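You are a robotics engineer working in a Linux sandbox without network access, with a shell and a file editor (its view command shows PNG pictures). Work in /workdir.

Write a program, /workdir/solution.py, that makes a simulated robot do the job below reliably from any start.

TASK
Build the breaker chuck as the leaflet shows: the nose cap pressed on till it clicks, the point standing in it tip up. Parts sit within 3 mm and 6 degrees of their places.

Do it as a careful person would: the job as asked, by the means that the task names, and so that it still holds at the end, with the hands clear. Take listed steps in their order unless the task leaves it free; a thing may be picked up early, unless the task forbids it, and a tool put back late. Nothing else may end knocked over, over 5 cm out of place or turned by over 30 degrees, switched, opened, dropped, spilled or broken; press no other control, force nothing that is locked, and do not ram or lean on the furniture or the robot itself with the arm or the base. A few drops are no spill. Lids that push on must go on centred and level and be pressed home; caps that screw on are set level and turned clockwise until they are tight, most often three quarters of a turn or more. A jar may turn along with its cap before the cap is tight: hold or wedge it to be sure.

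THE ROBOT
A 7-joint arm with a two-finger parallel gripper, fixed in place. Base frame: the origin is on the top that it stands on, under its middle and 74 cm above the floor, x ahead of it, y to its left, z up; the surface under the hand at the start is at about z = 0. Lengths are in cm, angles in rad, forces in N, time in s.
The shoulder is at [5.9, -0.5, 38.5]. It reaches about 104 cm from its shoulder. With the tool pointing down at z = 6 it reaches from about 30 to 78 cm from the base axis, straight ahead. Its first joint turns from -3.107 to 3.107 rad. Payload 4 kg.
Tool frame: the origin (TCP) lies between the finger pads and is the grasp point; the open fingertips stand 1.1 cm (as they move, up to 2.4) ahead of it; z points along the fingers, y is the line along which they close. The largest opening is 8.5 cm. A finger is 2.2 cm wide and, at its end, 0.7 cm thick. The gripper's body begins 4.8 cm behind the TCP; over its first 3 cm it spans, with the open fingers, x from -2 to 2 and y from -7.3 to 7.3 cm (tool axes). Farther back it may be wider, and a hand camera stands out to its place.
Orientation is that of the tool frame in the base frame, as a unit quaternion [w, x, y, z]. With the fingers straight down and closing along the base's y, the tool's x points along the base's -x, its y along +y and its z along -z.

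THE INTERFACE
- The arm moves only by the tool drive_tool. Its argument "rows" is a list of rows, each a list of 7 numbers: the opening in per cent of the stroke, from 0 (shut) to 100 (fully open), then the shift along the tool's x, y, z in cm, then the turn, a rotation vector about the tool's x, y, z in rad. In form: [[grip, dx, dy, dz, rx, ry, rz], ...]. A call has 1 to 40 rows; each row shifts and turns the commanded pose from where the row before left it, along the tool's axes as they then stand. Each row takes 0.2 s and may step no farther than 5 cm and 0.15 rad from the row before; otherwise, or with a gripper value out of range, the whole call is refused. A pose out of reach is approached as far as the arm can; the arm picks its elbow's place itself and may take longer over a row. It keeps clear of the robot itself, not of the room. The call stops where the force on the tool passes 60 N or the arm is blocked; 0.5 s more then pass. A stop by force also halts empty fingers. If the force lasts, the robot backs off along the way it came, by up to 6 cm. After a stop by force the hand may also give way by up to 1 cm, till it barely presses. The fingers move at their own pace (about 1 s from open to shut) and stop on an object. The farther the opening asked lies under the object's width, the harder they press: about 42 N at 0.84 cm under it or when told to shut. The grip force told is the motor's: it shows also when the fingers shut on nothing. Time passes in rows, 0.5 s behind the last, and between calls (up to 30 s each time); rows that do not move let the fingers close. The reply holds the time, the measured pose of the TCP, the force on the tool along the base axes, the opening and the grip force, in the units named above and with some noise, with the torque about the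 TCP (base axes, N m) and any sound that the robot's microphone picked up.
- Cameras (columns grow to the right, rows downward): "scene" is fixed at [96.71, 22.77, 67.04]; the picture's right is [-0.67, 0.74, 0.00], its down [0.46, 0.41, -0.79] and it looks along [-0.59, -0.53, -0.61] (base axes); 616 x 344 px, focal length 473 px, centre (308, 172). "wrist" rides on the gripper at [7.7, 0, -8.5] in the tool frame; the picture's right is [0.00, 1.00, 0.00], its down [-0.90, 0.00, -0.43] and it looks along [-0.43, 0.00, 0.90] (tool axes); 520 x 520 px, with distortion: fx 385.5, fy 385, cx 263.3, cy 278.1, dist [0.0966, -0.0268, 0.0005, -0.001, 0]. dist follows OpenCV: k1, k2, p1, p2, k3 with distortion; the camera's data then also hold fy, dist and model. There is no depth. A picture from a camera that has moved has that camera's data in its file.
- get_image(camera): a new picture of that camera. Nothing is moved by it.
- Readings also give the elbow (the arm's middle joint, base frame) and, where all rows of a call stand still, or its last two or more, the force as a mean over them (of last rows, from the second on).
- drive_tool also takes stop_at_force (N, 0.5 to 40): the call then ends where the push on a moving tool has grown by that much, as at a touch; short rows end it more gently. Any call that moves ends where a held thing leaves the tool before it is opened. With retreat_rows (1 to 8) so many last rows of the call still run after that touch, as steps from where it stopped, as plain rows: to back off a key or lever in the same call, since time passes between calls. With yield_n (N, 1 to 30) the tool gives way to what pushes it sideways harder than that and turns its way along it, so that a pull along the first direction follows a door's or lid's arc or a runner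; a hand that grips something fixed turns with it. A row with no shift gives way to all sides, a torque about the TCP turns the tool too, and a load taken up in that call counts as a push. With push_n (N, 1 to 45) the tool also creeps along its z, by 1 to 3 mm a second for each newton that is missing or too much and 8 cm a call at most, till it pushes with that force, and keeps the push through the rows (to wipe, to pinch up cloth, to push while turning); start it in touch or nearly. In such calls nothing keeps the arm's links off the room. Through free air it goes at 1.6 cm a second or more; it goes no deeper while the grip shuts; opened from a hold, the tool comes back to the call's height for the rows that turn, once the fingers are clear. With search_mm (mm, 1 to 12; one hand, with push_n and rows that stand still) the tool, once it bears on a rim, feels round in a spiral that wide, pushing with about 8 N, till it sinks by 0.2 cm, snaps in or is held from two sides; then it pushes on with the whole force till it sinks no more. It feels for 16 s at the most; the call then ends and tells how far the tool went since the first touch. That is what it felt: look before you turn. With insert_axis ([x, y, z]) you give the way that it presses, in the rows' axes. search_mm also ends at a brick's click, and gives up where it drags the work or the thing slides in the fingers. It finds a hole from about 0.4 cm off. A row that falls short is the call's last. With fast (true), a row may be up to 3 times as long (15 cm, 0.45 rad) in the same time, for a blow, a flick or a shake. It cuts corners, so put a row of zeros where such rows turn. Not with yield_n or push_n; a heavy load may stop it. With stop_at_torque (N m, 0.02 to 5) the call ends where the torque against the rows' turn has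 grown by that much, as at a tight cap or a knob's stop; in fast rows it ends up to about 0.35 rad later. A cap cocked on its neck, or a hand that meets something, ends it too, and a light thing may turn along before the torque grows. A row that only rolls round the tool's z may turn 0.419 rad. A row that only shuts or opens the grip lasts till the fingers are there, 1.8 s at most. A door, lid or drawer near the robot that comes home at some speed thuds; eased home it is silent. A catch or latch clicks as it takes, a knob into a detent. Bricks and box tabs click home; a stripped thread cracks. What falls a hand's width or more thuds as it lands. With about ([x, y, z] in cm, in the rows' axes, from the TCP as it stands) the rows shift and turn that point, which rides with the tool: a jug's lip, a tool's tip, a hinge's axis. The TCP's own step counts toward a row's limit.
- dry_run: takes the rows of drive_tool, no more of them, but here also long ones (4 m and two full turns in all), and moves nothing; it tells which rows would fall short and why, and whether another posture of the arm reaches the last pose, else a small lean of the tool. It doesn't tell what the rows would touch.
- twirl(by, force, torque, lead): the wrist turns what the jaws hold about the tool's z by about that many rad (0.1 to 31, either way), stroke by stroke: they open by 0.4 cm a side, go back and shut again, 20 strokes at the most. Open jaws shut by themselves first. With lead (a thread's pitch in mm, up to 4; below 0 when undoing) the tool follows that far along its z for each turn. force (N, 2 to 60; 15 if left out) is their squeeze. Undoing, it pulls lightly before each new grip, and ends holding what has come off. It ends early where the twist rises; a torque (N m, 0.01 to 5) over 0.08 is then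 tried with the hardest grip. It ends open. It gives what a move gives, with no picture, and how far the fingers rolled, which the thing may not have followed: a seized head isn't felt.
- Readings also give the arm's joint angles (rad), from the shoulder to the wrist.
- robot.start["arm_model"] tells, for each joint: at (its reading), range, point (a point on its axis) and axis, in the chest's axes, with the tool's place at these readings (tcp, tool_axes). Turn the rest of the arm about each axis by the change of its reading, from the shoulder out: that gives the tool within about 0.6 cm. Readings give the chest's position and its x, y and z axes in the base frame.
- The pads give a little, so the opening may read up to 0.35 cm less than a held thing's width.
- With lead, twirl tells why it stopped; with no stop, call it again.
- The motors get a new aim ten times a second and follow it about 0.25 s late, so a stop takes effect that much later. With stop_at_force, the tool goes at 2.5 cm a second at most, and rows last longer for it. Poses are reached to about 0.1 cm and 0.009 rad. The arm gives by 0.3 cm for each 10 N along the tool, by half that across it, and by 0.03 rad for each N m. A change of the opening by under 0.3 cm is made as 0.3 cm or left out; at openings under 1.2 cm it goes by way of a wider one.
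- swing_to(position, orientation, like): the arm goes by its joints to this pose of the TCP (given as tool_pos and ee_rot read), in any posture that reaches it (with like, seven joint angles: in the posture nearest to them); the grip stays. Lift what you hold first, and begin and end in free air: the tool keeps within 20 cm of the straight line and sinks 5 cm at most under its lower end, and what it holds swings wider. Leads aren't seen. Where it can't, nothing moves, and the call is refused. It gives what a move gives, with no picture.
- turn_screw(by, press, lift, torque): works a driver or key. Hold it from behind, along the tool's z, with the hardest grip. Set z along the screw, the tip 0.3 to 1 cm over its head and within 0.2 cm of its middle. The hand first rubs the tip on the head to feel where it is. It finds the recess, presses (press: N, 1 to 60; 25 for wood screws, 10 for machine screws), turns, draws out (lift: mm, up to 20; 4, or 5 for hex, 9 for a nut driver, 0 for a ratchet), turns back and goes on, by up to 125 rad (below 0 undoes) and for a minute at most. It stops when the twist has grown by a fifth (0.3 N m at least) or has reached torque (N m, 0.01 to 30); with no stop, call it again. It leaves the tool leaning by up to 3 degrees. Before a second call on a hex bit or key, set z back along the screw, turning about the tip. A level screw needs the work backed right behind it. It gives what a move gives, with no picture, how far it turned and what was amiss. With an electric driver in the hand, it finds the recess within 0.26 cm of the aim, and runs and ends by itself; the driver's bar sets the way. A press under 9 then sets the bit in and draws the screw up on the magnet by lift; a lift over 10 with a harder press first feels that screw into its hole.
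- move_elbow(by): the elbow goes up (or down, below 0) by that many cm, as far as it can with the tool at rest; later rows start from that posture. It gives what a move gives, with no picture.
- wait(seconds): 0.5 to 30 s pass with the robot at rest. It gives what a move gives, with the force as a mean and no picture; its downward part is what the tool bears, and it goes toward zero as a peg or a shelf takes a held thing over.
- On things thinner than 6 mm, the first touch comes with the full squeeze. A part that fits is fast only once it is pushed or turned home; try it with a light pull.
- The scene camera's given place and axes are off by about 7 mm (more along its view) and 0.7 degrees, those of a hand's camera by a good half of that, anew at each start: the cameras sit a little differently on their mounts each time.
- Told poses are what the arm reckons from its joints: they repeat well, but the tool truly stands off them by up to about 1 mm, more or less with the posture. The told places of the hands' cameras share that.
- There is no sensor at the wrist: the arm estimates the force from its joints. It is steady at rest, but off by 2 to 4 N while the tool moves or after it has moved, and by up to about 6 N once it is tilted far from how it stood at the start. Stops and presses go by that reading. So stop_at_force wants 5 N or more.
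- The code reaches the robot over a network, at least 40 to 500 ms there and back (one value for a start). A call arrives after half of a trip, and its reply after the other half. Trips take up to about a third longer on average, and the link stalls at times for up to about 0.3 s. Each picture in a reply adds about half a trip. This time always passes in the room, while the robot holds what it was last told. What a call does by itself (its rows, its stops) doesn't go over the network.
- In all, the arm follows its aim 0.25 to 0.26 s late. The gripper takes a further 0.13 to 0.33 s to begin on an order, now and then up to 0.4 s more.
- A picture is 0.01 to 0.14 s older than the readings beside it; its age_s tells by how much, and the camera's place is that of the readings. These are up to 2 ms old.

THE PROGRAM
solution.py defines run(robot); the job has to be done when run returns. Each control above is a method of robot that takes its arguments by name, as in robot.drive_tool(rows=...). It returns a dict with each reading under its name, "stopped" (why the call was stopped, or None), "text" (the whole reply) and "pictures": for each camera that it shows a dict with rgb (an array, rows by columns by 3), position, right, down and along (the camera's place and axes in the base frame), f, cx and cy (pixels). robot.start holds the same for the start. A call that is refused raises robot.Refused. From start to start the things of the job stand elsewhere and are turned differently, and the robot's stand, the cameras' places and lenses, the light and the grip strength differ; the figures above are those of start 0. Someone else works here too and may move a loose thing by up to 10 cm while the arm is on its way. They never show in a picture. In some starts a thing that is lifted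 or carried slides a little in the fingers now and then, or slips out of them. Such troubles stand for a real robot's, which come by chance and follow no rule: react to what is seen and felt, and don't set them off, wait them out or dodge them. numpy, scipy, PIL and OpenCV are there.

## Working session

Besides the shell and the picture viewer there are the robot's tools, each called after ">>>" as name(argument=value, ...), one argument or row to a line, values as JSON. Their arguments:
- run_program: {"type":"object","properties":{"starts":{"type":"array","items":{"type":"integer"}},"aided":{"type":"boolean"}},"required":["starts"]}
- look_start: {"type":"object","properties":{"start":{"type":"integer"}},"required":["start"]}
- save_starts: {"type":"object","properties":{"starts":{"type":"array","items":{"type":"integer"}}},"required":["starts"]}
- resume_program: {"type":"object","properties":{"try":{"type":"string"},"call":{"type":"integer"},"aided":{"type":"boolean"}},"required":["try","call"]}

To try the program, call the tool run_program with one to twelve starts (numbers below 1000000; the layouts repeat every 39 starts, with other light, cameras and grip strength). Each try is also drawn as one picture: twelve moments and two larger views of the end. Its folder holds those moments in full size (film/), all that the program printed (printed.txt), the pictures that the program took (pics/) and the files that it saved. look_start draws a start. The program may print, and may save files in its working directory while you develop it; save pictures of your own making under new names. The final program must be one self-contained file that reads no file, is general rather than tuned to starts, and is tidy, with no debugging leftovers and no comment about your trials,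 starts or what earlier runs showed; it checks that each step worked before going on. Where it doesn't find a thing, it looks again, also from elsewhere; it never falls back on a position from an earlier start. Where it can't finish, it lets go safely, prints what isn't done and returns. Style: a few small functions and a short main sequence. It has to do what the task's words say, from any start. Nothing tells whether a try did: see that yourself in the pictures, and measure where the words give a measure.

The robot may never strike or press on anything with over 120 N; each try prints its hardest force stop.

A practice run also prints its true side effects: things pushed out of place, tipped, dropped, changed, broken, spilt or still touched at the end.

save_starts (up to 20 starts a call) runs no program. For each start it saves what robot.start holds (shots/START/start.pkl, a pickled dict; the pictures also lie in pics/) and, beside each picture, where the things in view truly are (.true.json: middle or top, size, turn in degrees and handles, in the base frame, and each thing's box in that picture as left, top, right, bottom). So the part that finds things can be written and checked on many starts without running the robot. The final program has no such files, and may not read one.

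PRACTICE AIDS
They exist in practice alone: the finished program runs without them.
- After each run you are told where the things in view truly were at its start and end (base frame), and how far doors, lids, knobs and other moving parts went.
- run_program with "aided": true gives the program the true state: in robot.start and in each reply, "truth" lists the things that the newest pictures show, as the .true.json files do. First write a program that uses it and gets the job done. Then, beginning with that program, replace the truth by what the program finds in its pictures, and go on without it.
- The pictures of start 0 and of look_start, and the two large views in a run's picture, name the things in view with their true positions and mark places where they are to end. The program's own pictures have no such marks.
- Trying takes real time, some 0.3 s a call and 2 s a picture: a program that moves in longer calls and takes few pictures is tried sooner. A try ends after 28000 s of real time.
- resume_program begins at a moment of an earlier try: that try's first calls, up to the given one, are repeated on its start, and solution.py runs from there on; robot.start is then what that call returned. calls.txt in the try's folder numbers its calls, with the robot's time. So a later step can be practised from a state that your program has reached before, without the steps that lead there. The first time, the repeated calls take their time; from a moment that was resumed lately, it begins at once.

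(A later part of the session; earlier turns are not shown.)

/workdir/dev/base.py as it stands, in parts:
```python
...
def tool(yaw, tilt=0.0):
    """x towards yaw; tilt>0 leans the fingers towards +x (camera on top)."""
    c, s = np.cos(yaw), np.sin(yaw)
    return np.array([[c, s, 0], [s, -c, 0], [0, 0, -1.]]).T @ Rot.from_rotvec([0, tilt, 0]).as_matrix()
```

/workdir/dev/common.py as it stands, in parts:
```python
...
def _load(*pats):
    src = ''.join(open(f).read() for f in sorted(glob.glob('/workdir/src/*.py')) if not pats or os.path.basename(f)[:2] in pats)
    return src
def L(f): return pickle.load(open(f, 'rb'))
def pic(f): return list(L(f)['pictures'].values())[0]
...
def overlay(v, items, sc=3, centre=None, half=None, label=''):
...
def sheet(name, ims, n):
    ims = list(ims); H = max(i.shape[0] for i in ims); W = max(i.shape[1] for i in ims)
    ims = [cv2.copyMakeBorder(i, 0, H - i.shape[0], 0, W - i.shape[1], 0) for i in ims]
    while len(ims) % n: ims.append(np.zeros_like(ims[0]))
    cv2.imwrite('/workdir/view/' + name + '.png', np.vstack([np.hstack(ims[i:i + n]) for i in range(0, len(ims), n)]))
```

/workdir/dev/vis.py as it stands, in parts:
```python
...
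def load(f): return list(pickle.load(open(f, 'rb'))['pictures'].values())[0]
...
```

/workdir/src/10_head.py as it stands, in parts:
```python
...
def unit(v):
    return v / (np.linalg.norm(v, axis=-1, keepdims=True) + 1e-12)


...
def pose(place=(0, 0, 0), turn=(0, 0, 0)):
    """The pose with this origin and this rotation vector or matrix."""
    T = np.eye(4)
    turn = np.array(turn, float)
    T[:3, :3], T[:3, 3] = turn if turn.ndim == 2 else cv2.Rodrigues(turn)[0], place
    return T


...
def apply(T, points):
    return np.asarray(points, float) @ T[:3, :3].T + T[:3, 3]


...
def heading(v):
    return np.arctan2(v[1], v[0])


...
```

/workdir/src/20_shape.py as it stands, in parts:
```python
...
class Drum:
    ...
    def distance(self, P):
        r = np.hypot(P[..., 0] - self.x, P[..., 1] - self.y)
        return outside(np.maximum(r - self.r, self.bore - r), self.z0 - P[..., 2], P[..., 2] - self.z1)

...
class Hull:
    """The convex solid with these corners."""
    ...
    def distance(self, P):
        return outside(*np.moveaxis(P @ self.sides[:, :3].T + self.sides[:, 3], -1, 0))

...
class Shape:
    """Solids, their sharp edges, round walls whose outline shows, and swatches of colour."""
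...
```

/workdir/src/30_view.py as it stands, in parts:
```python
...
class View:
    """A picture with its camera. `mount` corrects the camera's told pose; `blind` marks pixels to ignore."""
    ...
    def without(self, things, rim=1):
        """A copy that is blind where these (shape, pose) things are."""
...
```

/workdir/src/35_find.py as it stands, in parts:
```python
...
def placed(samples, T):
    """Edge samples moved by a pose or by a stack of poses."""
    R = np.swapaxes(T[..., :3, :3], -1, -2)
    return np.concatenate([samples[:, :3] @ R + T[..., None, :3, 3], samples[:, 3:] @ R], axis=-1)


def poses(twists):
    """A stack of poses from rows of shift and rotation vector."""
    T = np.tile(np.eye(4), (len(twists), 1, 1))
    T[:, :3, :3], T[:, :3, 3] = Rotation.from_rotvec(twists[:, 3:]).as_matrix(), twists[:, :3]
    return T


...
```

```bash
cd /workdir; cat > src/40_hand.py <<'EOF'


# ---------------------------------------------------------------- the hand and the arm's geometry

STROKE = 8.5
CAMERA_PLACE, CAMERA_AXIS = np.array([7.67, 0, -8.49]), np.array([-0.43, 0, 0.903])


def fingertip(opening):
    """How far the fingertips stand ahead of the TCP."""
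    return np.sqrt(5.75 ** 2 - (opening / 2 - 0.55) ** 2) - 3.3


def tool_turn(yaw, tilt):
    """Fingers down with the camera towards `yaw`; a positive tilt leans the fingers that way."""
    return pose(turn=yaw * Z) @ pose(turn=np.pi * X) @ pose(turn=tilt * Y)


def finger_shape(opening):
    """The fingers as the wrist camera sees them."""
    y, z = opening / 2, fingertip(opening)
    pad = [(1.15, y, z), (1.15, y + 0.8, z), (1.15, y, z - 3.8), (1.15, y + 2.2, z - 3.8)]
    link = [(1.5, y, z - 3.8), (1.5, y + 3, z - 3.8), (2, y + 5, -6), (2, min(y, 1), -7)]
    return Shape([Hull(np.array(p) * [sx, sy, 1] for p in piece for sx in (1, -1))
                  for piece in (pad, link) for sy in (1, -1)])


def hand_balls(opening):
    """Balls that fill the hand: centre, radius and the room wanted round each."""
    y, z = opening / 2, fingertip(opening)
    half = [(x, y + 0.35, z - back, 0.35, 1) for x in (-0.75, 0, 0.75) for back in (0.35, 1.1, 2)]
    half += [(x, y + 0.8, z - 3, 0.8, 1) for x in (-0.35, 0.35)]
    half += [(0, y + 1.5, z - 4.6, 1.5, 2), (0, 5.3, -6.8, 2, 3), (0, 2, -6.8, 2, 2), (6.5, 3, -16, 3, 3)]
    middle = [(0, 0, -6.8, 2, 1), (0, 0, -10, 4, 3), (8.3, 0, -9.8, 2.4, 3), (5, 0, -12.5, 2.8, 3),
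              (-3.4, 0, -11, 2.8, 3)] + [(0, 0, back, 4.8, 3) for back in (-15, -20, -25, -31)]
    return np.vstack([half, np.array(half) * [1, -1, 1, 1, 1], middle])


class Kinematics:
    """The arm's joints; all methods take stacks of postures or poses."""

    def __init__(self, start):
        model, chest = start["arm_model"], pose(start["chest position"], np.array(start["chest axes"]).T)
        self.at, self.limits = np.array(model["at"]), np.array(model["range"])
        self.points, self.axes = apply(chest, model["point"]), unit(np.array(model["axis"]) @ chest[:3, :3].T)
        turn = Rotation.from_matrix(np.array(model["tool_axes"]).T).as_matrix()
        self.tool = chest @ pose(model["tcp"], turn)
        self.foot = self.points[0] * [1, 1, 0]
        self.upper, self.fore, self.hand = (np.linalg.norm(b - a) for a, b in (
            self.points[[1, 3]], self.points[[3, 5]], (self.points[5], self.tool[:3, 3])))

    def forward(self, q):
        """The tool poses, and a point on and the axis of each joint."""
        T, points, axes = np.tile(np.eye(4), (len(q), 1, 1)), [], []
        for point, axis, angles in zip(self.points, self.axes, (q - self.at).T):
            points.append(T[:, :3, :3] @ point + T[:, :3, 3])
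            axes.append(T[:, :3, :3] @ axis)
            T = T @ pose(point) @ poses(np.outer(angles, np.r_[0, 0, 0, axis])) @ pose(-point)
        return T @ self.tool, np.stack(points, 1), np.stack(axes, 1)

    def solve(self, T):
        """Elbow-up postures for these tool poses; NaN where one is out of reach."""
        wrist = T[:, :3, 3] - self.hand * T[:, :3, 2]
        way = wrist - self.foot - self.points[1, 2] * Z
        q, free = np.zeros((len(T), 7)), [0, 1, 3]
        bend = ((way ** 2).sum(1) - self.upper ** 2 - self.fore ** 2) / (2 * self.upper * self.fore)
        q[:, 0], q[:, 3] = heading(way.T), np.arccos(np.clip(bend, -0.9, 0.99))
        q[:, 1] = np.arccos(unit(way)[:, 2]) - q[:, 3] * self.fore / (self.upper + self.fore)
        for _ in range(4):
            _, points, axes = self.forward(q)
            J = np.cross(axes[:, free], points[:, 5:6] - points[:, free])
            miss = (wrist - points[:, 5])[..., None]
            q[:, free] += np.linalg.solve(J @ J.swapaxes(1, 2) + np.eye(3), J @ miss)[..., 0].clip(-0.3, 0.3)
        straight, points, _ = self.forward(q)
        M = T[:, :3, :3].swapaxes(1, 2) @ straight[:, :3, :3]
        side = np.where(M[:, 2, 0] > 0.25 * np.abs(M[:, 2, 1]), -1, 1)
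        q[:, 4] = np.arctan2(side * M[:, 2, 1], -side * M[:, 2, 0])
        q[:, 5] = side * np.arccos(M[:, 2, 2].clip(-1, 1))
        q[:, 6] = np.arctan2(side * M[:, 1, 2], side * M[:, 0, 2])
        q[np.linalg.norm(wrist - points[:, 5], axis=1) > 0.2] = np.nan
        return q

    def strain(self, q):
        """A cost for postures near a joint's limit, a stretched elbow or a straight wrist."""
        room = np.minimum(q - self.limits[:, 0], self.limits[:, 1] - q)
        room[:, 3] = np.minimum(room[:, 3], q[:, 3] - 0.12)
        cost = 3 * (np.maximum(1 - room / 0.45, 0) ** 2).sum(1) + 2 * np.maximum(1 - np.abs(q[:, 5]) / 0.35, 0)
        return np.where((room > 0.07).all(1), cost + 0.1 * np.abs(q[:, 4]) + 0.1 * np.abs(q[:, 6]), np.inf)

    def crowding(self, q, balls, obstacles):
        """A cost for how near the hand's balls and the forearm come to the (shape, pose) obstacles."""
        T, points, _ = self.forward(np.nan_to_num(q))
        forearm = np.linspace(points[:, 3], points[:, 5], 5, endpoint=False).swapaxes(0, 1)
        centres = np.concatenate([placed(balls[:, [0, 1, 2] * 2], T)[..., :3], forearm], axis=1)
        radius, wanted = np.vstack([balls[:, 3:], [(5, 4)] * 5]).T
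        gaps = [np.where(wanted > 1, centres[..., 2] - 1, 10 * centres[..., 2] - 3) - radius]
        gaps += [shape.distance(apply(inv(P), centres)) - radius for shape, P in obstacles]
        least = (np.array(gaps) / wanted).min(-1)
        return np.where(least.min(0) > 0, 4 * (np.maximum(1 - least, 0) ** 2).sum(0), np.inf)

    def cost(self, T, rises, balls, obstacles):
        """The cost of each tool pose, together with the poses that lie these heights above it."""
        costs = []
        for rise in rises:
            q = self.solve(pose(rise * Z) @ T)
            cost = self.strain(q)
            able = np.isfinite(cost)
            if able.any():
                cost[able] += self.crowding(q[able], balls, obstacles)
            costs.append(cost)
        return np.max(costs, axis=0)
EOF
cat > dev/t3.py <<'EOF'
from common import *
from common import _load
exec(_load('10','20','25','30','35','40'))
np.set_printoptions(precision=3, suppress=True, linewidth=200)
s=L('shots/0/start.pkl'); k=Kinematics(s); print(k.upper,k.fore,k.hand)
T=np.array([pose([x,y,z])@tool_turn(a,t) for x,y,z,a,t in [(50.63,-19.49,14.78,-36*DEG,0),(89,38,3,.4,.8),(17,17,2,1,-.3),(50,30,10,.5,.8),(50,30,10,2,.5),(50,30,10,-2.5,.5),(90,50,2,0,0)]])
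t=time.time(); q=k.solve(T); print(time.time()-t); print(q); print(np.abs(k.forward(np.nan_to_num(q))[0]-T).max((1,2))); print(k.strain(q))
ims=[]
for f,w in (('007_start0/r0_above',3.2),('007_start0/r0_hover',1.2),('007_start0/ring_hover',5.91),('005_start0/b00',8.5)):
    v=View(pic(f'runs/{f}.pkl'),pose(np.load('dev/fix0.npy')[:3],np.load('dev/fix0.npy')[3:6]))
    C=pose(CAMERA_PLACE,np.array([Y,np.cross(CAMERA_AXIS,Y),CAMERA_AXIS]).T)
    v=v.without([(finger_shape(w),v.told@inv(C))],2); ims.append(overlay(v,[],1))
sheet('a',ims,4)
EOF
python dev/t3.py
```

```text
42.080101765949195 31.443783881220913 30.950003231018115
0.0020837783813476562
[[-0.414  0.737  0.     1.698 -0.     0.707 -0.214]
 [ 0.438  1.521  0.     0.584  0.112  0.239 -0.135]
 [ 0.994  0.96   0.     2.344  0.013  0.138 -0.007]
 [ 0.665  0.953  0.     2.286 -0.151 -0.896 -0.021]
 [ 0.316  0.958  0.     1.559 -0.707  0.823  2.227]
 [ 0.607  1.259  0.     0.782  0.017  1.601 -3.11 ]
 [   nan    nan    nan    nan    nan    nan    nan]]
[  0.013   0.014   0.011   0.014   0.015   0.012 140.926]
[0.021 0.661 2.241 0.644 0.293   inf   inf]
```

View /workdir/view/a.png

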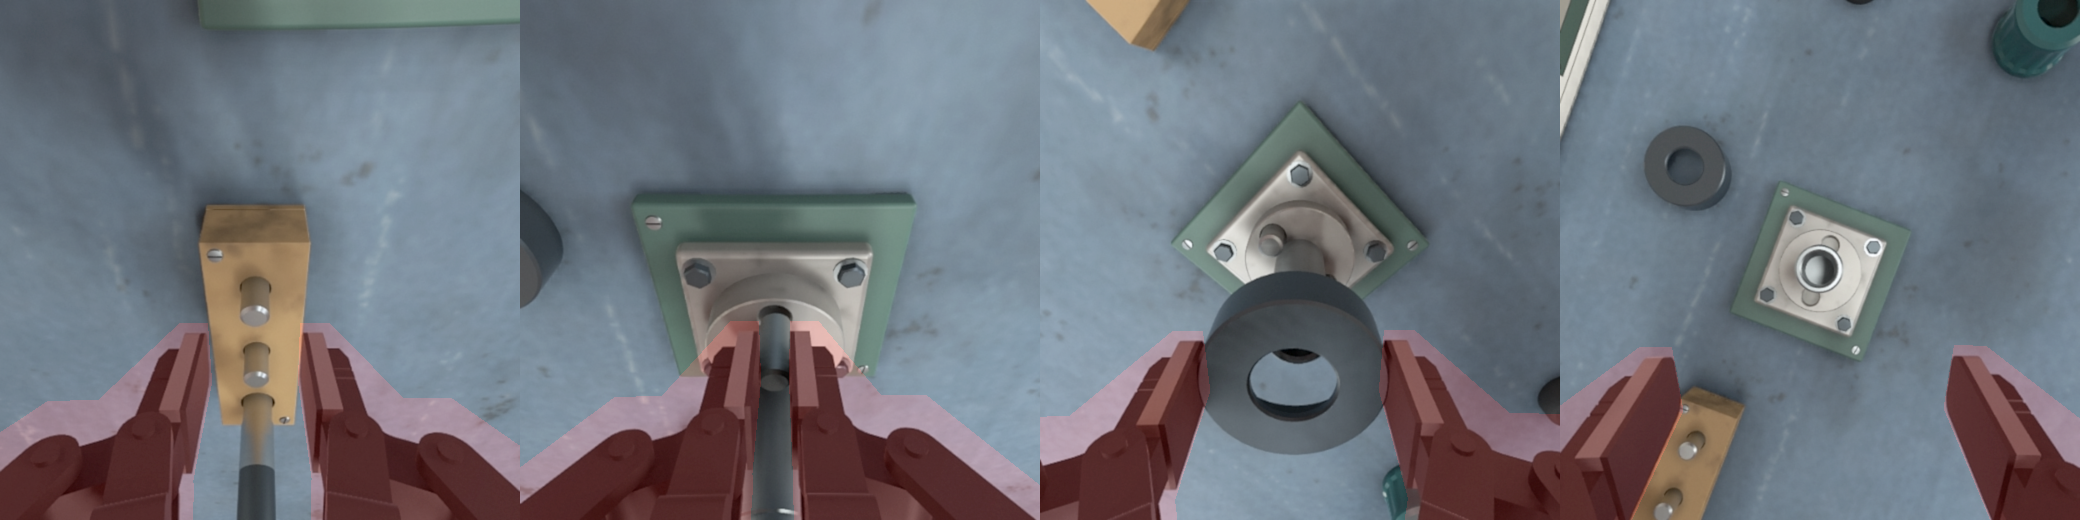

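```bash
cd /workdir; cat > dev/t4.py <<'EOF'
from common import *
from common import _load
exec(_load('10','20','25','30','35','40'))
ims=[]
for f,w in (('007_start0/r0_above',3.2),('007_start0/ring_hover',5.95),('005_start0/b00',8.5)):
    v=View(pic(f'runs/{f}.pkl'),pose(np.load('dev/fix0.npy')[:3],np.load('dev/fix0.npy')[3:6]))
    C=pose(CAMERA_PLACE,np.array([Y,np.cross(CAMERA_AXIS,Y),CAMERA_AXIS]).T); T=v.told@inv(C)
    z=fingertip(w); y=w/2
    P=np.vstack([np.linspace(a,b,25) for a,b in (((1.1,y,z),(-1.1,y,z)),((1.1,y,z),(1.1,y,z-3.75)),((1.1,y,z),(1.1,y+.7,z)),((-1.1,y,z),(-1.1,y,z-3.75)),((1.1,y,z-3.75),(-1.1,y,z-3.75)))])
    ims.append(overlay(v,[apply(T,P)],3,apply(T,[0,y,z-2]),300))
sheet('a',ims,4)
EOF
python dev/t4.py
```

```text
(no output)
```

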